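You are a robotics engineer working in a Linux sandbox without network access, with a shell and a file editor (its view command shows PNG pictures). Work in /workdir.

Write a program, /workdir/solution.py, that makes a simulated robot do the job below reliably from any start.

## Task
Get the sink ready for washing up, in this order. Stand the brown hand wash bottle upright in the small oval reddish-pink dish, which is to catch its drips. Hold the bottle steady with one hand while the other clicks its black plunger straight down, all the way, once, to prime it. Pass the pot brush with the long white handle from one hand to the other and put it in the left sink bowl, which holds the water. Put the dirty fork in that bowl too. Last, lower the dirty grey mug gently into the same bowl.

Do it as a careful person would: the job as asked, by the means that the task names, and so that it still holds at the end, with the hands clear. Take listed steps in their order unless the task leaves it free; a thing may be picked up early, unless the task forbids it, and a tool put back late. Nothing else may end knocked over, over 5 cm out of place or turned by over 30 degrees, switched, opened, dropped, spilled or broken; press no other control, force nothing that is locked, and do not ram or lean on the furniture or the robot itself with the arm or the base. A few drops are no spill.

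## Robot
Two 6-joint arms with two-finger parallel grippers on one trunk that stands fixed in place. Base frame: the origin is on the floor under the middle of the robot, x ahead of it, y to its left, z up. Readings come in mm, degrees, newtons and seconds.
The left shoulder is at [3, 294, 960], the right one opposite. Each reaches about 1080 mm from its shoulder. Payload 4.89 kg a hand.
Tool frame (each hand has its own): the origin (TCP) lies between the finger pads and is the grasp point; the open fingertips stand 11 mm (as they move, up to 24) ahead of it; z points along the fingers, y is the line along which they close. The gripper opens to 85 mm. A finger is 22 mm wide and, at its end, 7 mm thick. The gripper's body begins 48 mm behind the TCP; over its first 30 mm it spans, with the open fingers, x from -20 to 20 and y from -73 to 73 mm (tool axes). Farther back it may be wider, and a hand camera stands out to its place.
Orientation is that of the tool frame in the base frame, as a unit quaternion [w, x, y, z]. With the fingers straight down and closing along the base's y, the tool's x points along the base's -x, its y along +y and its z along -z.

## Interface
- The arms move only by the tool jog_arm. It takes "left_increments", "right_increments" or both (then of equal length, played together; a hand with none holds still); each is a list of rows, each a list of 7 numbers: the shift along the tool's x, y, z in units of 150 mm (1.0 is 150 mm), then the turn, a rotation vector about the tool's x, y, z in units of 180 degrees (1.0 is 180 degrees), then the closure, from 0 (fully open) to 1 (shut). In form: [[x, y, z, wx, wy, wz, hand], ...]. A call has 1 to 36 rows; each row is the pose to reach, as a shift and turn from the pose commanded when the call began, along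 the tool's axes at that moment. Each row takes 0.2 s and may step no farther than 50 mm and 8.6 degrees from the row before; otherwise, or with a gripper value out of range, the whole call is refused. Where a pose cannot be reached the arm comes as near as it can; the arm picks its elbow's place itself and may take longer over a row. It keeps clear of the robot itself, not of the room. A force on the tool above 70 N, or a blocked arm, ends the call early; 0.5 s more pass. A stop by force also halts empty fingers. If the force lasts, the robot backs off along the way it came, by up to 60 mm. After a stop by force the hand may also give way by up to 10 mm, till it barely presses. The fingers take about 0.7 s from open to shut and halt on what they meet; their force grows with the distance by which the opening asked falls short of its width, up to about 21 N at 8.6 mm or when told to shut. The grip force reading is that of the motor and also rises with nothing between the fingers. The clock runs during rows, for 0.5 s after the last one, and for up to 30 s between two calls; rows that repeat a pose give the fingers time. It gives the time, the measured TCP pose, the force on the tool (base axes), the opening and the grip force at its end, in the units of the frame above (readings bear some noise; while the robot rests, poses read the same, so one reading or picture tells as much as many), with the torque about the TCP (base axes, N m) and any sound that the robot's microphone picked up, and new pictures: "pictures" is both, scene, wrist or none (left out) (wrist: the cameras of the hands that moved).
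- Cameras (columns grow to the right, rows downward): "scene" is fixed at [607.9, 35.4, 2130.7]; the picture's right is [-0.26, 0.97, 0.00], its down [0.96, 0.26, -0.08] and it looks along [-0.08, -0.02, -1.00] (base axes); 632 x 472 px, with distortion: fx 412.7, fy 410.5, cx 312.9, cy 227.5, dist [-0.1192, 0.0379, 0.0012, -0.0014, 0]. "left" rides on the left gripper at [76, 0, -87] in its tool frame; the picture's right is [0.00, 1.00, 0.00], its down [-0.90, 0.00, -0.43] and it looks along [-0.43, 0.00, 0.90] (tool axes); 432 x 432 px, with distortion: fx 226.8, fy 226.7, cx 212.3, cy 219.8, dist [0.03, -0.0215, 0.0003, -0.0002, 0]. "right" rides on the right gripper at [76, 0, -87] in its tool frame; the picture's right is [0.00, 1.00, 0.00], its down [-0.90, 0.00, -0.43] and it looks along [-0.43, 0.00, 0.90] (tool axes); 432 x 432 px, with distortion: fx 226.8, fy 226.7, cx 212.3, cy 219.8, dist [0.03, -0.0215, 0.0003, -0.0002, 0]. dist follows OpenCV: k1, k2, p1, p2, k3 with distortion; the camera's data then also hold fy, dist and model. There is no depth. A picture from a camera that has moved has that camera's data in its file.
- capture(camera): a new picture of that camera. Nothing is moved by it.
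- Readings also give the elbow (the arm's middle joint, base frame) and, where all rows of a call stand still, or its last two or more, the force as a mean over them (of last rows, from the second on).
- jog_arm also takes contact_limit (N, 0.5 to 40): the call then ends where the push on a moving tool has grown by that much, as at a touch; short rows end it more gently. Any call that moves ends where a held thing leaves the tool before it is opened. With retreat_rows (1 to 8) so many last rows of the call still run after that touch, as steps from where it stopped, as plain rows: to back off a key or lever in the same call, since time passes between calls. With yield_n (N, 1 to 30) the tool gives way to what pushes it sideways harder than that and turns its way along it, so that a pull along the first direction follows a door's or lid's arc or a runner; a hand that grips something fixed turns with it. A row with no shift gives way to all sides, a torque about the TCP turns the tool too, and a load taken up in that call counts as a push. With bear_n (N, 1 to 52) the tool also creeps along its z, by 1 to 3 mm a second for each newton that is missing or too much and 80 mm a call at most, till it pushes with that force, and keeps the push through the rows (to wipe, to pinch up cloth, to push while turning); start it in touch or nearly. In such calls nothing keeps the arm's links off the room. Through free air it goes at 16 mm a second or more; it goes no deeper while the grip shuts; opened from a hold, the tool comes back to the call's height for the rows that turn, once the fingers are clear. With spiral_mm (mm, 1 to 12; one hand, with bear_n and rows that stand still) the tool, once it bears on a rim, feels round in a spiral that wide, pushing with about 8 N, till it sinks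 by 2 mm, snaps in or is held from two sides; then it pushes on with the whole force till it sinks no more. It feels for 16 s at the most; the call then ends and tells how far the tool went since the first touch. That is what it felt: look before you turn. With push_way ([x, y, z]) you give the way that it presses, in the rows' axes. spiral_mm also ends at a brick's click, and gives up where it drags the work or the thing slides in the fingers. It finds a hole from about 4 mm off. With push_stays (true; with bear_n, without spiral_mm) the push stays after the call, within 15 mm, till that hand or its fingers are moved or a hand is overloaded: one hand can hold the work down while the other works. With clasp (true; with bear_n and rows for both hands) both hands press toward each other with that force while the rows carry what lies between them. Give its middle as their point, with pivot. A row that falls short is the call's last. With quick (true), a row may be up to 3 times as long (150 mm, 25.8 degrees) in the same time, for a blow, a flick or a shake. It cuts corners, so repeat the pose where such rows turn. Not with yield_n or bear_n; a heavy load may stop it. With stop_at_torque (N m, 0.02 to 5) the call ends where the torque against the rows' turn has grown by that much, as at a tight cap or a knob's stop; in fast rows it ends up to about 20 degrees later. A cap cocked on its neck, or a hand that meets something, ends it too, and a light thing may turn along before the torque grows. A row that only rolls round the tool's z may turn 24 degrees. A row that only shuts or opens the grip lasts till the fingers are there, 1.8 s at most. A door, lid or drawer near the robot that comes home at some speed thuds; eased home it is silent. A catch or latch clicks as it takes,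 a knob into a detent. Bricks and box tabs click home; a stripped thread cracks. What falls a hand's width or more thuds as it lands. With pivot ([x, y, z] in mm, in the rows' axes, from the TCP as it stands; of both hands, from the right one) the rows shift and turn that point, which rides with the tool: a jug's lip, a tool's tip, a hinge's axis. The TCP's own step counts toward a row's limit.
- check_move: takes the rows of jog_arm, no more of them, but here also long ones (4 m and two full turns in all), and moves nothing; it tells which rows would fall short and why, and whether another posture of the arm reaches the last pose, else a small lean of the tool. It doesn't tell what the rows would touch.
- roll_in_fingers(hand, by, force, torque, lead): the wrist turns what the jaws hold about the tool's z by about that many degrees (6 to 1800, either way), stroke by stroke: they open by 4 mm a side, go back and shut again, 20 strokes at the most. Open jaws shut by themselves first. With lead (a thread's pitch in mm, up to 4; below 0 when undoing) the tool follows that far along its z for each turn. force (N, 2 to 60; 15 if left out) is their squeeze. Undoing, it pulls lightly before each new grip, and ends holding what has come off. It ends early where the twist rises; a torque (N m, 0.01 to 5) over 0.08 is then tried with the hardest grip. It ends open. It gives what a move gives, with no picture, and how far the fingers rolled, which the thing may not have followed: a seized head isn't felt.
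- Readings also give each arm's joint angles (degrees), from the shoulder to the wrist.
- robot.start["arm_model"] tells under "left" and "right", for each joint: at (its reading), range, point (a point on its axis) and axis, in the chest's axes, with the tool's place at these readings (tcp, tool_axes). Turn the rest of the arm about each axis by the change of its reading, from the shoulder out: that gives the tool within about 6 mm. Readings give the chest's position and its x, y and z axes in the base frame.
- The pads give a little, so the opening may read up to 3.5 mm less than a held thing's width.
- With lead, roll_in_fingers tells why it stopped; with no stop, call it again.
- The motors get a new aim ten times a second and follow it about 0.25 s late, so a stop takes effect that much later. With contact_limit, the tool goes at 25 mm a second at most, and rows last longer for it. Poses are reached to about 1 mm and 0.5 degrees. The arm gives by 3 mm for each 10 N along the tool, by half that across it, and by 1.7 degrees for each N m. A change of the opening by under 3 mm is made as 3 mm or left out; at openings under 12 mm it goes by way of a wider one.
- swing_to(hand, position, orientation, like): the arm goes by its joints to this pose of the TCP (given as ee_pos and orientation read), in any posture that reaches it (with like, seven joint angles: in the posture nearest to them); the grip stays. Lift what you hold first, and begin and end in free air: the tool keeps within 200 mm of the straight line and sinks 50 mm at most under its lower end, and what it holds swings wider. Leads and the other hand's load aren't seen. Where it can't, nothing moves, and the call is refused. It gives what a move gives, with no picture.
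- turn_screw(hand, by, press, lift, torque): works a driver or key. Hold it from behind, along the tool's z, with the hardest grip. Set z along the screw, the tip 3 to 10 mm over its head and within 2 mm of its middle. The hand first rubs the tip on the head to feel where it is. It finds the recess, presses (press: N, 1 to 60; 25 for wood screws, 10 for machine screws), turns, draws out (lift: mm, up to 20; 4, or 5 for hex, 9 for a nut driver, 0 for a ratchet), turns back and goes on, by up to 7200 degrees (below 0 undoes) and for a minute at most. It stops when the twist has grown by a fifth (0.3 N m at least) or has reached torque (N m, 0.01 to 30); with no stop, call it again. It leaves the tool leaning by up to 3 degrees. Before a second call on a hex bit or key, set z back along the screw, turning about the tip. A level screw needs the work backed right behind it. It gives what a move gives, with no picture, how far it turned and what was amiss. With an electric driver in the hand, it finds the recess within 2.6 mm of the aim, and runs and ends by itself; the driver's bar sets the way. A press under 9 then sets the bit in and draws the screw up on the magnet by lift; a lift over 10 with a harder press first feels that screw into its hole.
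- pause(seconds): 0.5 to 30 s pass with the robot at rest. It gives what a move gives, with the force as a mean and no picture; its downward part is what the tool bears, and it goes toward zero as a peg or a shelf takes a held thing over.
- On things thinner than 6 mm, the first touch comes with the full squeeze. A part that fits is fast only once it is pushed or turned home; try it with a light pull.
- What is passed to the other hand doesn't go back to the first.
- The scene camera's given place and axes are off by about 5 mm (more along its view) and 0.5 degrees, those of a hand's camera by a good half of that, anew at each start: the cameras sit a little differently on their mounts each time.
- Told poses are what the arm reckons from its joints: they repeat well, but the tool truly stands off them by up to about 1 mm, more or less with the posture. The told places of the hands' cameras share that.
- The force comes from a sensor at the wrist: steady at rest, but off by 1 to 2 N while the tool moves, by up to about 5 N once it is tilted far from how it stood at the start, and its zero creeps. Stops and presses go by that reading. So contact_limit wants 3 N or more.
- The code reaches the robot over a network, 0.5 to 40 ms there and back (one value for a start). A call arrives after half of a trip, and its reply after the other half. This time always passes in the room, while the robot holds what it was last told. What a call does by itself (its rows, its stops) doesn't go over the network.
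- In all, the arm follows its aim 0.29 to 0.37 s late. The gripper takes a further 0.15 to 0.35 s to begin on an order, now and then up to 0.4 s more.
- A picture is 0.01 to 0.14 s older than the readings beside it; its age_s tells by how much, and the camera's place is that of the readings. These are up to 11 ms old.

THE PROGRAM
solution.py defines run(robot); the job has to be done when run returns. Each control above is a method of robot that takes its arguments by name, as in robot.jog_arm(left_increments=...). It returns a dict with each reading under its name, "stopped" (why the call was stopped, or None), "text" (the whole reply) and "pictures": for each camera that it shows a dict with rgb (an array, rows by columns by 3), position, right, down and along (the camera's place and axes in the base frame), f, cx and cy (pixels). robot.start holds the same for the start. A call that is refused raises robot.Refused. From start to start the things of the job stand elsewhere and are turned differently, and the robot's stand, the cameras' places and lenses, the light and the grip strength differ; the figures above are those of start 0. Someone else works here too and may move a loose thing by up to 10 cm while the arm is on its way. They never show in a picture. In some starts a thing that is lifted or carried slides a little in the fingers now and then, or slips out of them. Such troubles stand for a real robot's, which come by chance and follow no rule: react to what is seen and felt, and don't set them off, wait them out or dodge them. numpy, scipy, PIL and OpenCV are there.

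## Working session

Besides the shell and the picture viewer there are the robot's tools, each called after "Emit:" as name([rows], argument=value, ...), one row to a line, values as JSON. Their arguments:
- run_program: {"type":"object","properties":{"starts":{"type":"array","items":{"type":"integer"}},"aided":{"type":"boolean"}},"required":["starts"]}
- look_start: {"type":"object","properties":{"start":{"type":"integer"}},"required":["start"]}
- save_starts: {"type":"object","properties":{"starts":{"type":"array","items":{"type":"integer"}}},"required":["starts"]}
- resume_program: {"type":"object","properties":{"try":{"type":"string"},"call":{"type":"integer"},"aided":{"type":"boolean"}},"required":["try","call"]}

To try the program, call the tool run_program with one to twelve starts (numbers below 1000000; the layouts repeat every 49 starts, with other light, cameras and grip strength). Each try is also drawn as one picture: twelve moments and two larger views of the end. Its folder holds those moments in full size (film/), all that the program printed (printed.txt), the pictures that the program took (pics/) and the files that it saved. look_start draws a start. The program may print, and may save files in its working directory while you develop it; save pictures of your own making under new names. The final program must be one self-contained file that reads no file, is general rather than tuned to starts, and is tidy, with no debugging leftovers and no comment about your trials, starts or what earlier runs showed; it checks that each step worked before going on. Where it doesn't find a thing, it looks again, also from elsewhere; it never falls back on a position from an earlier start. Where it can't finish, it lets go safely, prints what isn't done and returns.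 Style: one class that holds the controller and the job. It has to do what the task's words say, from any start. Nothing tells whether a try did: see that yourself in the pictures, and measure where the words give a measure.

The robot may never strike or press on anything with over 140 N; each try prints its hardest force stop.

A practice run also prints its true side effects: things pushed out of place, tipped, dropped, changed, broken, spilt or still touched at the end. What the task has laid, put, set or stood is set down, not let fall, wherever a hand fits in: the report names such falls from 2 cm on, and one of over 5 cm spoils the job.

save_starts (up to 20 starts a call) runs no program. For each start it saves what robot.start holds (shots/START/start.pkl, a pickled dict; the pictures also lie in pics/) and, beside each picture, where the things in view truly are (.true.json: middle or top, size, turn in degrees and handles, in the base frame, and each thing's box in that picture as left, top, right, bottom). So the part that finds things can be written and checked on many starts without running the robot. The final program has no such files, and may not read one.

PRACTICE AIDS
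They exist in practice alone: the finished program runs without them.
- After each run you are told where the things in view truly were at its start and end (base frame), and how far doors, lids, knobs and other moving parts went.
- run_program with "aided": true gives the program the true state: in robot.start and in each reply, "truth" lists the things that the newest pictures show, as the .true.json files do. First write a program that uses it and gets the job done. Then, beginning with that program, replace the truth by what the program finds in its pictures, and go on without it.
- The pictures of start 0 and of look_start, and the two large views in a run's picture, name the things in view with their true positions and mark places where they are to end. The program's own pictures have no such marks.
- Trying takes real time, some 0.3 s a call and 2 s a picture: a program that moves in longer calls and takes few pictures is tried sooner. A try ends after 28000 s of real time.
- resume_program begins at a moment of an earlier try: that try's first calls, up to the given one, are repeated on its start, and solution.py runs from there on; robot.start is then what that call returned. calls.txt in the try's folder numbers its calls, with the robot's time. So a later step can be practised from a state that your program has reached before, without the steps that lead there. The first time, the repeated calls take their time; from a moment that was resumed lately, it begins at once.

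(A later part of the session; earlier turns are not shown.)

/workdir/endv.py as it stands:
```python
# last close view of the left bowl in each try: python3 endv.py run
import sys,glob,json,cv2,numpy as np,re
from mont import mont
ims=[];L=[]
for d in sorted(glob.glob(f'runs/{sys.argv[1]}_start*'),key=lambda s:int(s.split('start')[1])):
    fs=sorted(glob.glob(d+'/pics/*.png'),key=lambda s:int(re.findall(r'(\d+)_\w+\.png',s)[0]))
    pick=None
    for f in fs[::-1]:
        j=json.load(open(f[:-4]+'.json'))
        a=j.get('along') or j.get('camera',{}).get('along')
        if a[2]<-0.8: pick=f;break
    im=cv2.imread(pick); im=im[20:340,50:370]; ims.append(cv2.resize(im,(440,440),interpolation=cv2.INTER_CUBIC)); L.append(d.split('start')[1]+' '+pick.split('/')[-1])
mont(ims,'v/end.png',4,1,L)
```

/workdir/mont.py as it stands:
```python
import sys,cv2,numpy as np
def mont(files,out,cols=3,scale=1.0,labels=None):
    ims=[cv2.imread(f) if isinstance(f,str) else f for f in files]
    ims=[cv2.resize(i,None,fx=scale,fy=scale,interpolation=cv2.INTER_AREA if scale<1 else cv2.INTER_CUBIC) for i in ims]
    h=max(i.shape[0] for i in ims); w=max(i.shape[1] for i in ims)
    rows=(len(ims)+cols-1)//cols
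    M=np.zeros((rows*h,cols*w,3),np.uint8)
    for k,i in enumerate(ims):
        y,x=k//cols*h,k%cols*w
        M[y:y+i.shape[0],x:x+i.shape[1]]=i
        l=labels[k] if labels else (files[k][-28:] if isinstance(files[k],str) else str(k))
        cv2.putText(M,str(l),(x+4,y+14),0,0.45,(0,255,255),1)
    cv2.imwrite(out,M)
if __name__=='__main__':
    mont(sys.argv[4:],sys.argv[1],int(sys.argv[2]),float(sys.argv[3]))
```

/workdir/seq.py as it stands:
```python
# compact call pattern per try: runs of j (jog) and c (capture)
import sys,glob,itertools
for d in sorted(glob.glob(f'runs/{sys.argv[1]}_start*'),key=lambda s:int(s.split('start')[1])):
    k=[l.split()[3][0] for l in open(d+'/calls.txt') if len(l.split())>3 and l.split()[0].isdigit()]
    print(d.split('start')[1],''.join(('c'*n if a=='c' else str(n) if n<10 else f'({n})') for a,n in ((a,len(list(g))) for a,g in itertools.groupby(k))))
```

Emit:
run_program(starts=[110,111,112,113,114,115,116,117,118,119,120,121])

```text
start 110: the program ran to its end; ended at 425 s after 144 calls; force stops 0; side effects: none; picture: runs/030_start110/film.png
truly, at the start (base frame, mm): hand wash bottle middle [847.0, -56.0, 1007.0], turned -108.0 degrees; trinket dish middle [319.0, 60.0, 919.0], turned -161.0 degrees; black hand wash pump middle [845.0, -55.0, 1122.0], slid to -0.0 (shut 0.0, open 12.0); pot brush middle [589.0, -722.0, 770.0], turned 12.0 degrees; left sink bowl top [588.0, -245.0, 751.0], turned -90.0 degrees; dirty fork middle [307.0, -307.0, 921.0], turned -70.0 degrees; dirty mug middle [352.0, 516.0, 957.0], turned 173.0 degrees; cutlery holder middle [664.0, 55.0, 995.0], turned -90.0 degrees; baking pan middle [772.0, 145.0, 1120.0], turned -90.0 degrees; dish rack middle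 [655.0, 176.0, 1012.0], turned -90.0 degrees
truly, at the end (base frame, mm): hand wash bottle middle [318.0, 63.0, 1007.0], turned -128.0 degrees; trinket dish middle [319.0, 60.0, 919.0], turned -160.0 degrees; black hand wash pump middle [316.0, 64.0, 1122.0], slid to -0.0 (shut 0.0, open 12.0); pot brush middle [595.0, -132.0, 804.0], turned -26.0 degrees; left sink bowl top [588.0, -245.0, 751.0], turned -90.0 degrees; dirty mug middle [521.0, -307.0, 798.0], turned -105.0 degrees; pull-down spray head middle [630.0, -603.0, 1108.0], slid to -0.0 (shut 0.0, open 60.0); tap spout middle [746.0, -498.0, 1314.0], turned to 0.0 degrees (shut 0.0, open -75.0)
truly, parts that move: black hand wash pump slides from 0 (shut) to 12 (open) mm: -0 at the start, -0 to 12 on the way, -0 at the end; pull-down spray head slides from 0 (shut) to 60 (open) mm: -0 at the start, -0 to -0 on the way, -0 at the end; tap spout turns from 0 (shut) to -75 (open) degrees: 0 at the start, 0 to 0 on the way, 0 at the end; utensil drawer slides from 0 (shut) to 400 (open) mm: 0 at the start, 0 to 0 on the way, 0 at the end; grey hand soap pump slides from 0 (shut) to 12 (open) mm: -0 at the start, -0 to -0 on the way, -0 at the end; tap heat collar turns from 0 (shut) to 60 (open) degrees: 0 at the start, 0 to 0 on the way, 0 at the end; tap lever turns from 0 (shut) to 40 (open) degrees: 0 at the start, 0 to 0 on the way, 0 at the end; soap dispenser pump slides from 0 (shut) to 14 (open) mm: -0 at the start, -0 to -0 on the way, -0 at the end
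Done: stand the bottle in the dish
Done: prime the pump
Done: pass the brush into the left bowl
Done: put the fork into the left bowl
Done: lower the mug into the left bowl
Done: see that the bottle still stands in the dish

start 111: the program ran to its end; ended at 415 s after 149 calls; force stops 0; side effects: none; picture: runs/030_start111/film.png
truly, at the start (base frame, mm): hand wash bottle middle [881.0, 92.0, 1007.0], turned 163.0 degrees; trinket dish middle [383.0, 202.0, 919.0], turned 76.0 degrees; black hand wash pump middle [882.0, 94.0, 1122.0], slid to -0.0 (shut 0.0, open 12.0); pot brush middle [639.0, -572.0, 770.0], turned 12.0 degrees; left sink bowl top [638.0, -95.0, 751.0], turned -90.0 degrees; dirty fork middle [360.0, -433.0, 922.0], turned -109.0 degrees; dirty mug middle [359.0, 431.0, 957.0], turned -112.0 degrees; cutlery holder middle [714.0, 205.0, 995.0], turned -90.0 degrees
truly, at the end (base frame, mm): hand wash bottle middle [383.0, 204.0, 1007.0], turned -140.0 degrees; trinket dish middle [383.0, 202.0, 919.0], turned 76.0 degrees; black hand wash pump middle [381.0, 206.0, 1122.0], slid to -0.0 (shut 0.0, open 12.0); pot brush middle [652.0, -43.0, 804.0], turned 49.0 degrees; left sink bowl top [638.0, -95.0, 751.0], turned -90.0 degrees; dirty mug middle [564.0, -167.0, 798.0], turned 121.0 degrees; vinegar jug cap middle [526.0, -919.0, 1219.0], turned -89.0 degrees; big plastic cup middle [376.0, -928.0, 1052.0], turned -45.0 degrees; big plastic cup middle [376.0, -928.0, 1032.0], turned -113.0 degrees; big plastic cup middle [376.0, -928.0, 1012.0], turned -90.0 degrees; cleaning vinegar jug middle [522.0, -941.0, 1067.0], turned -89.0 degrees; pull-down spray head middle [680.0, -453.0, 1108.0],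 slid to -0.0 (shut 0.0, open 60.0)
truly, parts that move: black hand wash pump slides from 0 (shut) to 12 (open) mm: -0 at the start, -0 to 12 on the way, -0 at the end; pull-down spray head slides from 0 (shut) to 60 (open) mm: -0 at the start, -0 to -0 on the way, -0 at the end; utensil drawer slides from 0 (shut) to 400 (open) mm: 0 at the start, 0 to 0 on the way, 0 at the end; grey hand soap pump slides from 0 (shut) to 12 (open) mm: -0 at the start, -0 to -0 on the way, -0 at the end; tap spout turns from 0 (shut) to -75 (open) degrees: 0 at the start, 0 to 0 on the way, 0 at the end; soap dispenser pump slides from 0 (shut) to 14 (open) mm: -0 at the start, -0 to -0 on the way, -0 at the end; tap lever turns from 0 (shut) to 40 (open) degrees: 0 at the start, 0 to 0 on the way, 0 at the end; tap heat collar turns from 0 (shut) to 60 (open) degrees: 0 at the start, 0 to 0 on the way, 0 at the end
Done: stand the bottle in the dish
Done: prime the pump
Done: pass the brush into the left bowl
Done: put the fork into the left bowl
Done: lower the mug into the left bowl
Done: see that the bottle still stands in the dish

start 112: the program ran to its end; ended at 430 s after 146 calls; force stops 0; side effects: none; picture: runs/030_start112/film.png
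truly, at the start (base frame, mm): hand wash bottle middle [920.0, 109.0, 1007.0], turned 94.0 degrees; trinket dish middle [434.0, 374.0, 919.0], turned -110.0 degrees; black hand wash pump middle [923.0, 109.0, 1122.0], slid to -0.0 (shut 0.0, open 12.0); pot brush middle [689.0, -572.0, 770.0], turned 12.0 degrees; left sink bowl top [688.0, -95.0, 751.0], turned -90.0 degrees; dirty fork middle [404.0, -445.0, 921.0], turned 84.0 degrees; dirty mug middle [439.0, 635.0, 957.0], turned 66.0 degrees
truly, at the end (base frame, mm): hand wash bottle middle [430.0, 376.0, 1007.0], turned 86.0 degrees; trinket dish middle [434.0, 374.0, 919.0], turned -110.0 degrees; black hand wash pump middle [432.0, 376.0, 1122.0], slid to -0.0 (shut 0.0, open 12.0); pot brush middle [703.0, -23.0, 804.0], turned 34.0 degrees; left sink bowl top [688.0, -95.0, 751.0], turned -90.0 degrees; dirty mug middle [614.0, -168.0, 798.0], turned 120.0 degrees; vinegar jug cap middle [576.0, -919.0, 1219.0], turned -89.0 degrees; big plastic cup middle [426.0, -928.0, 1052.0], turned -45.0 degrees; big plastic cup middle [426.0, -928.0, 1032.0], turned -113.0 degrees; big plastic cup middle [426.0, -928.0, 1012.0], turned -90.0 degrees; cleaning vinegar jug middle [572.0, -941.0, 1067.0], turned -89.0 degrees
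truly, parts that move: black hand wash pump slides from 0 (shut) to 12 (open) mm: -0 at the start, -0 to 12 on the way, -0 at the end; utensil drawer slides from 0 (shut) to 400 (open) mm: 0 at the start, 0 to 0 on the way, 0 at the end; grey hand soap pump slides from 0 (shut) to 12 (open) mm: -0 at the start, -0 to -0 on the way, -0 at the end; pull-down spray head slides from 0 (shut) to 60 (open) mm: -0 at the start, -0 to -0 on the way, -0 at the end; tap spout turns from 0 (shut) to -75 (open) degrees: 0 at the start, 0 to 0 on the way, 0 at the end; soap dispenser pump slides from 0 (shut) to 14 (open) mm: -0 at the start, -0 to -0 on the way, -0 at the end; tap lever turns from 0 (shut) to 40 (open) degrees: 0 at the start, 0 to 0 on the way, 0 at the end; tap heat collar turns from 0 (shut) to 60 (open) degrees: 0 at the start, 0 to 0 on the way, 0 at the end
Done: stand the bottle in the dish
Done: prime the pump
Done: pass the brush into the left bowl
Done: put the fork into the left bowl
Done: lower the mug into the left bowl
Done: see that the bottle still stands in the dish

start 113: the program ran to its end; ended at 391 s after 138 calls; force stops 0; side effects: none; picture: runs/030_start113/film.png
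truly, at the start (base frame, mm): hand wash bottle middle [845.0, 91.0, 1007.0], turned -92.0 degrees; trinket dish middle [332.0, 310.0, 919.0], turned -98.0 degrees; black hand wash pump middle [842.0, 91.0, 1122.0], slid to -0.0 (shut 0.0, open 12.0); pot brush middle [589.0, -572.0, 770.0], turned 12.0 degrees; left sink bowl top [588.0, -95.0, 751.0], turned -90.0 degrees; dirty fork middle [328.0, -383.0, 921.0], turned 91.0 degrees; dirty mug middle [452.0, 629.0, 957.0], turned -64.0 degrees; cutlery holder middle [664.0, 205.0, 995.0], turned -90.0 degrees; baking pan middle [772.0, 295.0, 1120.0], turned -90.0 degrees; dish rack middle [655.0, 326.0, 1012.0], turned -90.0 degrees
truly, at the end (base frame, mm): hand wash bottle middle [335.0, 310.0, 1007.0], turned -32.0 degrees; trinket dish middle [332.0, 310.0, 919.0], turned -99.0 degrees; black hand wash pump middle [333.0, 308.0, 1122.0], slid to -0.0 (shut 0.0, open 12.0); pot brush middle [604.0, -45.0, 804.0], turned 34.0 degrees; left sink bowl top [588.0, -95.0, 751.0], turned -90.0 degrees; dirty mug middle [511.0, -171.0, 798.0], turned 131.0 degrees; pull-down spray head middle [630.0, -453.0, 1108.0], slid to -0.0 (shut 0.0, open 60.0); tap spout middle [746.0, -348.0, 1314.0], turned to 0.0 degrees (shut 0.0, open -75.0)
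truly, parts that move: black hand wash pump slides from 0 (shut) to 12 (open) mm: -0 at the start, -0 to 12 on the way, -0 at the end; pull-down spray head slides from 0 (shut) to 60 (open) mm: -0 at the start, -0 to -0 on the way, -0 at the end; tap spout turns from 0 (shut) to -75 (open) degrees: 0 at the start, 0 to 0 on the way, 0 at the end; grey hand soap pump slides from 0 (shut) to 12 (open) mm: -0 at the start, -0 to -0 on the way, -0 at the end; utensil drawer slides from 0 (shut) to 400 (open) mm: 0 at the start, 0 to 0 on the way, 0 at the end; soap dispenser pump slides from 0 (shut) to 14 (open) mm: -0 at the start, -0 to -0 on the way, -0 at the end; tap lever turns from 0 (shut) to 40 (open) degrees: 0 at the start, 0 to 0 on the way, 0 at the end; tap heat collar turns from 0 (shut) to 60 (open) degrees: 0 at the start, 0 to 0 on the way, 0 at the end
Done: stand the bottle in the dish
Done: prime the pump
Done: pass the brush into the left bowl
Done: put the fork into the left bowl
Done: lower the mug into the left bowl
Done: see that the bottle still stands in the dish

start 114: the program ran to its end; ended at 417 s after 153 calls; force stops 0; side effects: none; picture: runs/030_start114/film.png
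truly, at the start (base frame, mm): hand wash bottle middle [873.0, 54.0, 1007.0], turned -53.0 degrees; trinket dish middle [299.0, 242.0, 919.0], turned 7.0 degrees; black hand wash pump middle [871.0, 52.0, 1122.0], slid to -0.0 (shut 0.0, open 12.0); pot brush middle [589.0, -622.0, 770.0], turned 12.0 degrees; left sink bowl top [588.0, -145.0, 751.0], turned -90.0 degrees; dirty fork middle [286.0, -506.0, 921.0], turned -105.0 degrees; dirty mug middle [309.0, 381.0, 957.0], turned -54.0 degrees; tap spout middle [746.0, -398.0, 1314.0], turned to 0.0 degrees (shut 0.0, open -75.0); pull-down spray head middle [630.0, -503.0, 1108.0], slid to -0.0 (shut 0.0, open 60.0); tap lever middle [817.0, -399.0, 1041.0], turned to 0.0 degrees (shut 0.0, open 40.0); tap heat collar middle [826.0, -388.0, 990.0], turned to 0.0 degrees (shut 0.0, open 60.0); cutting board middle [879.0, -326.0, 1046.0], turned -90.0 degrees; grey hand soap pump middle [851.0, -70.0, 1078.0], slid to -0.0 (shut 0.0, open 12.0)
truly, at the end (base frame, mm): hand wash bottle middle [299.0, 245.0, 1007.0], turned 3.0 degrees; trinket dish middle [299.0, 242.0, 919.0], turned 7.0 degrees; black hand wash pump middle [299.0, 243.0, 1122.0], slid to -0.0 (shut 0.0, open 12.0); pot brush middle [599.0, -69.0, 804.0], turned 35.0 degrees; left sink bowl top [588.0, -145.0, 751.0], turned -90.0 degrees; dirty mug middle [535.0, -222.0, 798.0], turned 26.0 degrees; pull-down spray head middle [630.0, -503.0, 1108.0], slid to -0.0 (shut 0.0, open 60.0); tap spout middle [746.0, -398.0, 1314.0], turned to 0.0 degrees (shut 0.0, open -75.0)
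truly, parts that move: black hand wash pump slides from 0 (shut) to 12 (open) mm: -0 at the start, -0 to 12 on the way, -0 at the end; tap spout turns from 0 (shut) to -75 (open) degrees: 0 at the start, 0 to 0 on the way, 0 at the end; pull-down spray head slides from 0 (shut) to 60 (open) mm: -0 at the start, -0 to -0 on the way, -0 at the end; tap lever turns from 0 (shut) to 40 (open) degrees: 0 at the start, 0 to 0 on the way, 0 at the end; tap heat collar turns from 0 (shut) to 60 (open) degrees: 0 at the start, 0 to 0 on the way, 0 at the end; grey hand soap pump slides from 0 (shut) to 12 (open) mm: -0 at the start, -0 to -0 on the way, -0 at the end; utensil drawer slides from 0 (shut) to 400 (open) mm: 0 at the start, 0 to 0 on the way, 0 at the end; soap dispenser pump slides from 0 (shut) to 14 (open) mm: -0 at the start, -0 to -0 on the way, -0 at the end
Done: stand the bottle in the dish
Done: prime the pump
Done: pass the brush into the left bowl
Done: put the fork into the left bowl
Done: lower the mug into the left bowl
Done: see that the bottle still stands in the dish

start 115: the program ran to its end; ended at 422 s after 140 calls; force stops 0; side effects: none; picture: runs/030_start115/film.png
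truly, at the start (base frame, mm): hand wash bottle middle [936.0, 35.0, 1007.0], turned 135.0 degrees; trinket dish middle [396.0, 33.0, 919.0], turned -107.0 degrees; black hand wash pump middle [938.0, 37.0, 1122.0], slid to -0.0 (shut 0.0, open 12.0); pot brush middle [689.0, -622.0, 770.0], turned 12.0 degrees; left sink bowl top [688.0, -145.0, 751.0], turned -90.0 degrees; dirty fork middle [409.0, -262.0, 921.0], turned 87.0 degrees; dirty mug middle [427.0, 336.0, 957.0], turned 32.0 degrees
truly, at the end (base frame, mm): hand wash bottle middle [398.0, 41.0, 1007.0], turned -122.0 degrees; trinket dish middle [396.0, 33.0, 919.0], turned -107.0 degrees; black hand wash pump middle [396.0, 42.0, 1122.0], slid to -0.0 (shut 0.0, open 12.0); pot brush middle [696.0, -59.0, 804.0], turned -26.0 degrees; left sink bowl top [688.0, -145.0, 751.0], turned -90.0 degrees; dirty mug middle [618.0, -220.0, 798.0], turned 118.0 degrees; big plastic cup middle [426.0, -978.0, 1052.0], turned -45.0 degrees; big plastic cup middle [426.0, -978.0, 1032.0], turned -113.0 degrees; big plastic cup middle [426.0, -978.0, 1012.0], turned -90.0 degrees
truly, parts that move: black hand wash pump slides from 0 (shut) to 12 (open) mm: -0 at the start, -0 to 12 on the way, -0 at the end; utensil drawer slides from 0 (shut) to 400 (open) mm: 0 at the start, 0 to 0 on the way, 0 at the end; grey hand soap pump slides from 0 (shut) to 12 (open) mm: -0 at the start, -0 to -0 on the way, -0 at the end; pull-down spray head slides from 0 (shut) to 60 (open) mm: -0 at the start, -0 to -0 on the way, -0 at the end; tap spout turns from 0 (shut) to -75 (open) degrees: 0 at the start, 0 to 0 on the way, 0 at the end; soap dispenser pump slides from 0 (shut) to 14 (open) mm: -0 at the start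, -0 to -0 on the way, -0 at the end; tap lever turns from 0 (shut) to 40 (open) degrees: 0 at the start, 0 to 0 on the way, 0 at the end; tap heat collar turns from 0 (shut) to 60 (open) degrees: 0 at the start, 0 to 0 on the way, 0 at the end
Done: stand the bottle in the dish
Done: prime the pump
Done: pass the brush into the left bowl
Done: put the fork into the left bowl
Done: lower the mug into the left bowl
Done: see that the bottle still stands in the dish

start 116: the program ran to its end; ended at 476 s after 163 calls; force stops 0; side effects: none; picture: runs/030_start116/film.png
truly, at the start (base frame, mm): hand wash bottle middle [905.0, 56.0, 1007.0], turned 107.0 degrees; trinket dish middle [424.0, 227.0, 919.0], turned 28.0 degrees; black hand wash pump middle [907.0, 57.0, 1122.0], slid to -0.0 (shut 0.0, open 12.0); pot brush middle [689.0, -622.0, 770.0], turned 12.0 degrees; left sink bowl top [688.0, -145.0, 751.0], turned -90.0 degrees; dirty fork middle [398.0, -282.0, 921.0], turned -78.0 degrees; dirty mug middle [465.0, 468.0, 957.0], turned -77.0 degrees
truly, at the end (base frame, mm): hand wash bottle middle [428.0, 228.0, 1007.0], turned 100.0 degrees; trinket dish middle [424.0, 227.0, 919.0], turned 28.0 degrees; black hand wash pump middle [431.0, 229.0, 1122.0], slid to -0.0 (shut 0.0, open 12.0); pot brush middle [681.0, -97.0, 804.0], turned 34.0 degrees; left sink bowl top [688.0, -145.0, 751.0], turned -90.0 degrees; dirty mug middle [635.0, -240.0, 798.0], turned -27.0 degrees; big plastic cup middle [426.0, -978.0, 1052.0], turned -45.0 degrees; big plastic cup middle [426.0, -978.0, 1032.0], turned -113.0 degrees; big plastic cup middle [426.0, -978.0, 1012.0], turned -90.0 degrees
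truly, parts that move: black hand wash pump slides from 0 (shut) to 12 (open) mm: -0 at the start, -0 to 12 on the way, -0 at the end; utensil drawer slides from 0 (shut) to 400 (open) mm: 0 at the start, 0 to 0 on the way, 0 at the end; grey hand soap pump slides from 0 (shut) to 12 (open) mm: -0 at the start, -0 to -0 on the way, -0 at the end; pull-down spray head slides from 0 (shut) to 60 (open) mm: -0 at the start, -0 to -0 on the way, -0 at the end; tap spout turns from 0 (shut) to -75 (open) degrees: 0 at the start, 0 to 0 on the way, 0 at the end; soap dispenser pump slides from 0 (shut) to 14 (open) mm: -0 at the start, -0 to -0 on the way, -0 at the end; tap lever turns from 0 (shut) to 40 (open) degrees: 0 at the start, 0 to 0 on the way, 0 at the end; tap heat collar turns from 0 (shut) to 60 (open) degrees: 0 at the start, 0 to 0 on the way, 0 at the end
Done: stand the bottle in the dish
Done: prime the pump
The brush has slipped from the right hand.
Done: pass the brush into the left bowl
Done: put the fork into the left bowl
Done: lower the mug into the left bowl
Done: see that the bottle still stands in the dish

start 117: the program ran to its end; ended at 400 s after 140 calls; force stops 0; side effects: none; picture: runs/030_start117/film.png
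truly, at the start (base frame, mm): hand wash bottle middle [905.0, 134.0, 1007.0], turned 110.0 degrees; trinket dish middle [389.0, 411.0, 919.0], turned -47.0 degrees; black hand wash pump middle [907.0, 135.0, 1122.0], slid to -0.0 (shut 0.0, open 12.0); pot brush middle [639.0, -522.0, 770.0], turned 12.0 degrees; left sink bowl top [638.0, -45.0, 751.0], turned -90.0 degrees; dirty fork middle [338.0, -124.0, 921.0], turned -84.0 degrees; dirty mug middle [532.0, 611.0, 957.0], turned -2.0 degrees
truly, at the end (base frame, mm): hand wash bottle middle [391.0, 413.0, 1007.0], turned 174.0 degrees; trinket dish middle [389.0, 411.0, 919.0], turned -47.0 degrees; black hand wash pump middle [391.0, 415.0, 1122.0], slid to -0.0 (shut 0.0, open 12.0); pot brush middle [651.0, 26.0, 804.0], turned 33.0 degrees; left sink bowl top [638.0, -45.0, 751.0], turned -90.0 degrees; dirty mug middle [584.0, -140.0, 798.0], turned -31.0 degrees; vinegar jug cap middle [526.0, -869.0, 1219.0], turned -89.0 degrees; big plastic cup middle [376.0, -878.0, 1052.0], turned -45.0 degrees; big plastic cup middle [376.0, -878.0, 1032.0], turned -113.0 degrees; big plastic cup middle [376.0, -878.0, 1012.0], turned -90.0 degrees; cleaning vinegar jug middle [522.0, -891.0, 1067.0], turned -89.0 degrees
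truly, parts that move: black hand wash pump slides from 0 (shut) to 12 (open) mm: -0 at the start, -0 to 12 on the way, -0 at the end; grey hand soap pump slides from 0 (shut) to 12 (open) mm: -0 at the start, -0 to -0 on the way, -0 at the end; pull-down spray head slides from 0 (shut) to 60 (open) mm: -0 at the start, -0 to -0 on the way, -0 at the end; tap spout turns from 0 (shut) to -75 (open) degrees: 0 at the start, 0 to 0 on the way, 0 at the end; tap lever turns from 0 (shut) to 40 (open) degrees: 0 at the start, 0 to 0 on the way, 0 at the end; soap dispenser pump slides from 0 (shut) to 14 (open) mm: -0 at the start, -0 to -0 on the way, -0 at the end; tap heat collar turns from 0 (shut) to 60 (open) degrees: 0 at the start, 0 to 0 on the way, 0 at the end
Done: stand the bottle in the dish
Done: prime the pump
Done: pass the brush into the left bowl
Done: put the fork into the left bowl
Done: lower the mug into the left bowl
Done: see that the bottle still stands in the dish

start 118: the program ran to its end; ended at 398 s after 144 calls; force stops 0; side effects: none; picture: runs/030_start118/film.png
truly, at the start (base frame, mm): hand wash bottle middle [845.0, 99.0, 1007.0], turned -156.0 degrees; trinket dish middle [347.0, 310.0, 919.0], turned -55.0 degrees; black hand wash pump middle [844.0, 101.0, 1122.0], slid to -0.0 (shut 0.0, open 12.0); pot brush middle [589.0, -572.0, 770.0], turned 12.0 degrees; left sink bowl top [588.0, -95.0, 751.0], turned -90.0 degrees; dirty fork middle [307.0, -414.0, 921.0], turned -75.0 degrees; dirty mug middle [327.0, 493.0, 957.0], turned -150.0 degrees; cutlery holder middle [664.0, 205.0, 995.0], turned -90.0 degrees; baking pan middle [772.0, 295.0, 1120.0], turned -90.0 degrees; dish rack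 middle [655.0, 326.0, 1012.0], turned -90.0 degrees; tap spout middle [746.0, -348.0, 1314.0], turned to 0.0 degrees (shut 0.0, open -75.0)
truly, at the end (base frame, mm): hand wash bottle middle [347.0, 313.0, 1007.0], turned -98.0 degrees; trinket dish middle [347.0, 310.0, 919.0], turned -55.0 degrees; black hand wash pump middle [345.0, 314.0, 1122.0], slid to -0.0 (shut 0.0, open 12.0); pot brush middle [598.0, -53.0, 804.0], turned 47.0 degrees; left sink bowl top [588.0, -95.0, 751.0], turned -90.0 degrees; dirty mug middle [508.0, -190.0, 799.0], turned 126.0 degrees; pull-down spray head middle [630.0, -453.0, 1108.0], slid to -0.0 (shut 0.0, open 60.0); tap spout middle [746.0, -348.0, 1314.0], turned to 0.0 degrees (shut 0.0, open -75.0)
truly, parts that move: black hand wash pump slides from 0 (shut) to 12 (open) mm: -0 at the start, -0 to 12 on the way, -0 at the end; tap spout turns from 0 (shut) to -75 (open) degrees: 0 at the start, 0 to 0 on the way, 0 at the end; pull-down spray head slides from 0 (shut) to 60 (open) mm: -0 at the start, -0 to -0 on the way, -0 at the end; grey hand soap pump slides from 0 (shut) to 12 (open) mm: -0 at the start, -0 to -0 on the way, -0 at the end; utensil drawer slides from 0 (shut) to 400 (open) mm: 0 at the start, 0 to 0 on the way, 0 at the end; soap dispenser pump slides from 0 (shut) to 14 (open) mm: -0 at the start, -0 to -0 on the way, -0 at the end; tap lever turns from 0 (shut) to 40 (open) degrees: 0 at the start, 0 to 0 on the way, 0 at the end; tap heat collar turns from 0 (shut) to 60 (open) degrees: 0 at the start, 0 to 0 on the way, 0 at the end
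Done: stand the bottle in the dish
Done: prime the pump
Done: pass the brush into the left bowl
Done: put the fork into the left bowl
Done: lower the mug into the left bowl
Done: see that the bottle still stands in the dish

start 119: the program ran to its end; ended at 385 s after 144 calls; force stops 0; side effects: none; picture: runs/030_start119/film.png
truly, at the start (base frame, mm): hand wash bottle middle [858.0, 133.0, 1007.0], turned 174.0 degrees; trinket dish middle [311.0, 365.0, 919.0], turned -176.0 degrees; black hand wash pump middle [858.0, 135.0, 1122.0], slid to -0.0 (shut 0.0, open 12.0); pot brush middle [589.0, -522.0, 770.0], turned 12.0 degrees; left sink bowl top [588.0, -45.0, 751.0], turned -90.0 degrees; dirty fork middle [284.0, -205.0, 921.0], turned -78.0 degrees; dirty mug middle [324.0, 640.0, 957.0], turned 146.0 degrees; cutlery holder middle [664.0, 255.0, 995.0], turned -90.0 degrees; tap spout middle [746.0, -298.0, 1314.0], turned to 0.0 degrees (shut 0.0, open -75.0); baking pan middle [772.0, 345.0, 1120.0], turned -90.0 degrees; dish rack middle [655.0, 376.0, 1012.0], turned -90.0 degrees
truly, at the end (base frame, mm): hand wash bottle middle [307.0, 364.0, 1007.0], turned -150.0 degrees; trinket dish middle [311.0, 365.0, 919.0], turned -176.0 degrees; black hand wash pump middle [306.0, 366.0, 1122.0], slid to -0.0 (shut 0.0, open 12.0); pot brush middle [601.0, 5.0, 804.0], turned 49.0 degrees; dirty mug middle [662.0, -117.0, 798.0], turned 57.0 degrees; pull-down spray head middle [630.0, -403.0, 1108.0], slid to -0.0 (shut 0.0, open 60.0); vinegar jug cap middle [476.0, -869.0, 1219.0], turned -89.0 degrees
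truly, parts that move: black hand wash pump slides from 0 (shut) to 12 (open) mm: -0 at the start, -0 to 12 on the way, -0 at the end; tap spout turns from 0 (shut) to -75 (open) degrees: 0 at the start, 0 to 0 on the way, 0 at the end; pull-down spray head slides from 0 (shut) to 60 (open) mm: -0 at the start, -0 to -0 on the way, -0 at the end; grey hand soap pump slides from 0 (shut) to 12 (open) mm: -0 at the start, -0 to -0 on the way, -0 at the end; soap dispenser pump slides from 0 (shut) to 14 (open) mm: -0 at the start, -0 to -0 on the way, -0 at the end; tap lever turns from 0 (shut) to 40 (open) degrees: 0 at the start, 0 to 0 on the way, 0 at the end; tap heat collar turns from 0 (shut) to 60 (open) degrees: 0 at the start, 0 to 0 on the way, 0 at the end; utensil drawer slides from 0 (shut) to 400 (open) mm: 0 at the start, 0 to 0 on the way, 0 at the end
Done: stand the bottle in the dish
Done: prime the pump
Done: pass the brush into the left bowl
Done: put the fork into the left bowl
Done: lower the mug into the left bowl
Done: see that the bottle still stands in the dish

start 120: the program ran to its end; ended at 451 s after 155 calls; force stops 0; side effects: none; picture: runs/030_start120/film.png
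truly, at the start (base frame, mm): hand wash bottle middle [901.0, 83.0, 1007.0], turned 161.0 degrees; trinket dish middle [374.0, 193.0, 919.0], turned -58.0 degrees; black hand wash pump middle [902.0, 85.0, 1122.0], slid to -0.0 (shut 0.0, open 12.0); pot brush middle [639.0, -572.0, 770.0], turned 12.0 degrees; left sink bowl top [638.0, -95.0, 751.0], turned -90.0 degrees; dirty fork middle [345.0, -486.0, 921.0], turned -112.0 degrees; dirty mug middle [365.0, 597.0, 957.0], turned 10.0 degrees
truly, at the end (base frame, mm): hand wash bottle middle [380.0, 207.0, 1007.0], turned 157.0 degrees; trinket dish middle [376.0, 203.0, 919.0], turned -86.0 degrees; black hand wash pump middle [381.0, 209.0, 1122.0], slid to -0.0 (shut 0.0, open 12.0); pot brush middle [651.0, -47.0, 804.0], turned 49.0 degrees; left sink bowl top [638.0, -95.0, 751.0], turned -90.0 degrees; dirty mug middle [561.0, -186.0, 799.0], turned 123.0 degrees; big plastic cup middle [376.0, -928.0, 1052.0], turned -45.0 degrees; big plastic cup middle [376.0, -928.0, 1032.0], turned -113.0 degrees; big plastic cup middle [376.0, -928.0, 1012.0], turned -90.0 degrees; cleaning vinegar jug middle [522.0, -941.0, 1067.0], turned -89.0 degrees; pull-down spray head middle [680.0, -453.0, 1108.0], slid to -0.0 (shut 0.0, open 60.0)
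truly, parts that move: black hand wash pump slides from 0 (shut) to 12 (open) mm: -0 at the start, -0 to 12 on the way, -0 at the end; pull-down spray head slides from 0 (shut) to 60 (open) mm: -0 at the start, -0 to -0 on the way, -0 at the end; utensil drawer slides from 0 (shut) to 400 (open) mm: 0 at the start, 0 to 0 on the way, 0 at the end; grey hand soap pump slides from 0 (shut) to 12 (open) mm: -0 at the start, -0 to -0 on the way, -0 at the end; tap spout turns from 0 (shut) to -75 (open) degrees: 0 at the start, 0 to 0 on the way, 0 at the end; tap heat collar turns from 0 (shut) to 60 (open) degrees: 0 at the start, 0 to 0 on the way, 0 at the end; soap dispenser pump slides from 0 (shut) to 14 (open) mm: -0 at the start, -0 to -0 on the way, -0 at the end
Done: stand the bottle in the dish
Done: prime the pump
Done: pass the brush into the left bowl
Done: put the fork into the left bowl
Done: lower the mug into the left bowl
Done: see that the bottle still stands in the dish

start 121: the program ran to its end; ended at 391 s after 138 calls; force stops 0; side effects: none; picture: runs/030_start121/film.png
truly, at the start (base frame, mm): hand wash bottle middle [861.0, 17.0, 1007.0], turned -99.0 degrees; trinket dish middle [340.0, 218.0, 919.0], turned 96.0 degrees; black hand wash pump middle [859.0, 17.0, 1122.0], slid to -0.0 (shut 0.0, open 12.0); pot brush middle [589.0, -622.0, 770.0], turned 12.0 degrees; left sink bowl top [588.0, -145.0, 751.0], turned -90.0 degrees; dirty fork middle [301.0, -474.0, 921.0], turned 84.0 degrees; dirty mug middle [317.0, 524.0, 957.0], turned 138.0 degrees
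truly, at the end (base frame, mm): hand wash bottle middle [340.0, 212.0, 1007.0], turned -24.0 degrees; trinket dish middle [340.0, 218.0, 919.0], turned 96.0 degrees; black hand wash pump middle [339.0, 210.0, 1122.0], slid to -0.0 (shut 0.0, open 12.0); pot brush middle [578.0, -95.0, 804.0], turned 33.0 degrees; left sink bowl top [588.0, -145.0, 751.0], turned -90.0 degrees; dirty mug middle [536.0, -228.0, 798.0], turned 17.0 degrees; pull-down spray head middle [630.0, -503.0, 1108.0], slid to -0.0 (shut 0.0, open 60.0); tap spout middle [746.0, -398.0, 1314.0], turned to 0.0 degrees (shut 0.0, open -75.0)
truly, parts that move: black hand wash pump slides from 0 (shut) to 12 (open) mm: -0 at the start, -0 to 12 on the way, -0 at the end; pull-down spray head slides from 0 (shut) to 60 (open) mm: -0 at the start, -0 to -0 on the way, -0 at the end; tap spout turns from 0 (shut) to -75 (open) degrees: 0 at the start, 0 to 0 on the way, 0 at the end; utensil drawer slides from 0 (shut) to 400 (open) mm: 0 at the start, 0 to 0 on the way, 0 at the end; grey hand soap pump slides from 0 (shut) to 12 (open) mm: -0 at the start, -0 to -0 on the way, -0 at the end; soap dispenser pump slides from 0 (shut) to 14 (open) mm: -0 at the start, -0 to -0 on the way, -0 at the end; tap lever turns from 0 (shut) to 40 (open) degrees: 0 at the start, 0 to 0 on the way, 0 at the end; tap heat collar turns from 0 (shut) to 60 (open) degrees: 0 at the start, 0 to 0 on the way, 0 at the end
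Done: stand the bottle in the dish
Done: prime the pump
Done: pass the brush into the left bowl
Done: put the fork into the left bowl
Done: lower the mug into the left bowl
Done: see that the bottle still stands in the dish
```

```bash
cd /workdir && python3 endv.py 030 && python3 seq.py 030 && ls runs/030_start120 && sed -n 1,70p runs/030_start120/calls.txt | cut -c1-200
```

```text
110 ccc2c1c2c1c2c2c2c2c2c1c1c5c1c2c4cccc2c1c1c(10)c3c1c1c(18)c2c2c1c1c9cc2c2c1c1c(10)ccc1cc1
111 ccc2c1c1c2c2c1c3c1c1c5c1c3c4c1c3c4cccc2c1c1c(10)c2c1c1c(18)c2c2c1c1c9cc2c2c1c1c(10)ccc1cc1
112 ccc2c1c1c2c2c1c3c1c1c5c1c2c5cccc2c1c1c(11)c2c1c1c(18)c2c2c1c2c1c1c1c9cc2c2c1c1c(10)ccc1cc1
113 ccc2c1c1c2c2c1c3c1c1c5c1c2c4cccc2c1c1c(11)c2c1c1c(18)c2c2c1c1c9cc2c2c1c1c(10)ccc1cc1
114 ccc2c1c1c2c2c1c3c1c1c6c1c3c5cccc2c1c1c(11)c2c1c1c(17)c2c2c1c2c1c1c1c9cc2c2c1c1c(16)ccc1cc1
115 ccc2c1c1c2c2c1c3c1c1c5c1c2c4cccc2c1c1c(11)c2c1c1c(18)c2c2c1c1c9cc2c3c1c1c(10)ccc2cc1
116 ccc2c1c1c2c2c1c3c1c1c5c1c3c4c1c3c4cc1cc2c1c1c(10)c2c1c1c5c2c1c1c(17)c2c2c1c1c9cc2c2c1c1c(11)ccc1cc1
117 ccc2c1c1c2c2c1c3c1c1c6c1c2c5cccc2c1c1c(11)c2c1c1c(18)c2c2c1c1c9cc2c2c1c1c(10)ccc1cc1
118 ccc2c1c1c2c2c1c3c1c1c5c1c2c4cccc2c1c1c(11)c2c1c1c(18)c2c2c1c1c9cc2c2c1c1c(16)ccc1cc1
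119 ccc2c1c1c2c2c1c3c1c1c5c1c2c4cccc2c1c1c(10)c2c1c1c(18)c2c2c1c1c9cc2c2c1c2c1c1c1c(10)ccc1cc1
120 ccc2c1c1c2c2c1c3c1c1c6c1c3c4c1c3c7cccc2c1c1c(11)c2c1c1c(18)c2c2c1c1c9cc2c2c1c1c(11)ccc1cc1
121 ccc2c1c1c2c2c1c3c1c1c5c1c2c4cccc2c1c1c(10)c2c1c1c(18)c2c2c1c1c9cc2c2c1c1c(11)ccc1cc1
calls.txt
film
film.png
pics
printed.txt
solution.py
1 0.5 s capture
2 0.7 s capture
3 0.9 s capture
4 6.3 s jog_arm
5 9.5 s jog_arm
6 9.5 s capture
7 13.2 s jog_arm
8 13.3 s capture
9 16.9 s jog_arm
10 17.0 s capture
11 22.6 s jog_arm
12 26.0 s jog_arm
13 26.1 s capture
14 34.2 s jog_arm
15 38.7 s jog_arm
16 38.8 s capture
17 42.8 s jog_arm
18 42.9 s capture
19 49.0 s jog_arm
20 50.5 s jog_arm
21 57.1 s jog_arm
22 57.1 s capture
23 60.8 s jog_arm
24 60.9 s capture
25 64.2 s jog_arm
26 64.2 s capture
27 66.3 s jog_arm
28 67.8 s jog_arm
29 69.7 s jog_arm
30 79.5 s jog_arm
31 83.8 s jog_arm
32 88.4 s jog_arm
33 88.4 s capture
34 90.3 s jog_arm
35 90.3 s capture
36 92.3 s jog_arm
37 93.3 s jog_arm
38 94.4 s jog_arm
39 94.4 s capture
40 96.0 s jog_arm
41 100.5 s jog_arm
42 112.5 s jog_arm
43 116.5 s jog_arm
44 116.5 s capture
45 118.3 s jog_arm
46 118.3 s capture
47 120.2 s jog_arm
48 121.3 s jog_arm
49 122.5 s jog_arm
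50 122.5 s capture
51 124.8 s jog_arm
52 126.6 s jog_arm
53 130.7 s jog_arm
54 134.0 s jog_arm
55 140.3 s jog_arm
56 144.8 s jog_arm
57 146.6 s jog_arm
58 146.6 s capture
59 147.2 s capture
60 147.5 s capture
61 148.0 s capture
62 153.2 s jog_arm
63 161.3 s jog_arm
64 161.4 s capture
65 165.3 s jog_arm
66 165.3 s capture
67 168.9 s jog_arm
68 168.9 s capture
69 171.1 s jog_arm
70 173.2 s jog_arm
```

View /workdir/v/end.png

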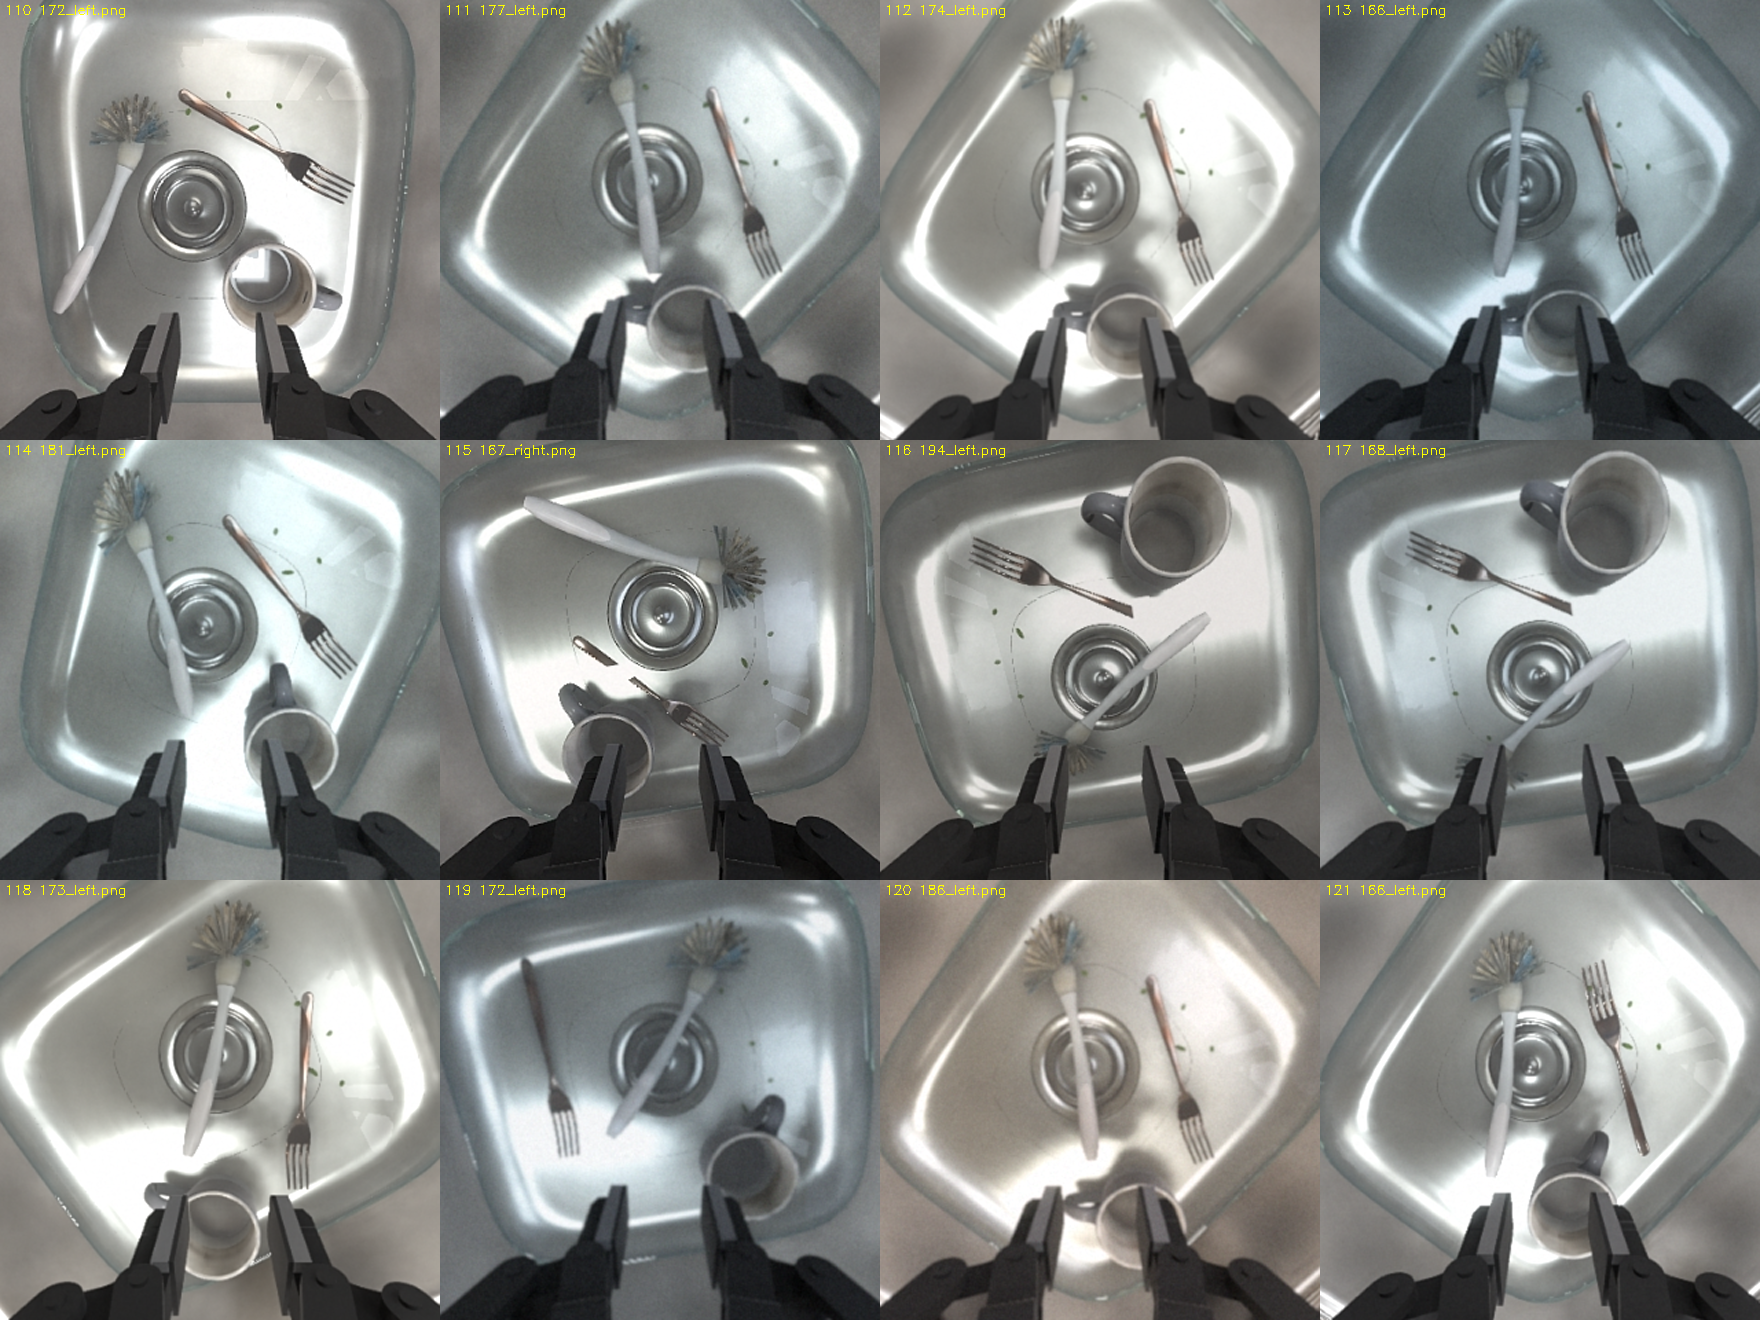

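```bash
cd /workdir && ls runs/030_start120/pics | grep png | head -60 | tr '\n' ' '; cat mont.py | head -30; cat runs/030_start120/pics/$(ls runs/030_start120/pics | grep json | sed -n 20p) | head -50
```

```text
000_left.png 000_right.png 000_scene.png 001_left.png 002_right.png 003_scene.png 007_left.png 010_left.png 012_left.png 016_right.png 020_left.png 023_left.png 029_right.png 031_right.png 034_right.png 044_left.png 046_left.png 051_left.png 058_left.png 060_left.png 065_left.png 076_left.png 077_left.png 078_left.png 079_left.png 084_right.png 086_right.png 088_right.png 104_right.png 108_right.png 110_right.png 112_right.png 136_left.png 139_right.png 143_right.png 145_right.png 147_right.png 159_right.png 160_right.png 163_left.png 167_left.png 169_left.png 171_left.png 184_left.png 185_left.png 186_left.png 189_left.png 190_left.png import sys,cv2,numpy as np
def mont(files,out,cols=3,scale=1.0,labels=None):
    ims=[cv2.imread(f) if isinstance(f,str) else f for f in files]
    ims=[cv2.resize(i,None,fx=scale,fy=scale,interpolation=cv2.INTER_AREA if scale<1 else cv2.INTER_CUBIC) for i in ims]
    h=max(i.shape[0] for i in ims); w=max(i.shape[1] for i in ims)
    rows=(len(ims)+cols-1)//cols
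    M=np.zeros((rows*h,cols*w,3),np.uint8)
    for k,i in enumerate(ims):
        y,x=k//cols*h,k%cols*w
        M[y:y+i.shape[0],x:x+i.shape[1]]=i
        l=labels[k] if labels else (files[k][-28:] if isinstance(files[k],str) else str(k))
        cv2.putText(M,str(l),(x+4,y+14),0,0.45,(0,255,255),1)
    cv2.imwrite(out,M)
if __name__=='__main__':
    mont(sys.argv[4:],sys.argv[1],int(sys.argv[2]),float(sys.argv[3]))
{"position": [333.7, 439.5, 1131.1], "right": [0.985, 0.1725, -0.0031], "down": [0.0706, -0.3868, 0.9195], "along": [0.1574, -0.906, -0.3932], "f": 226.8, "cx": 212.3, "cy": 219.8, "fy": 226.7, "dist": [0.03, -0.0215, 0.0003, -0.0002, 0], "model": "radial", "age_s": 0.096}
```

```bash
cd /workdir && P=runs/030_start120/pics; python3 mont.py v/m.png 4 1.0 $P/023_left.png $P/034_right.png $P/044_left.png $P/046_left.png $P/051_left.png $P/058_left.png $P/060_left.png $P/065_left.png $P/076_left.png $P/084_right.png $P/086_right.png $P/088_right.png
```

```text
(no output)
```

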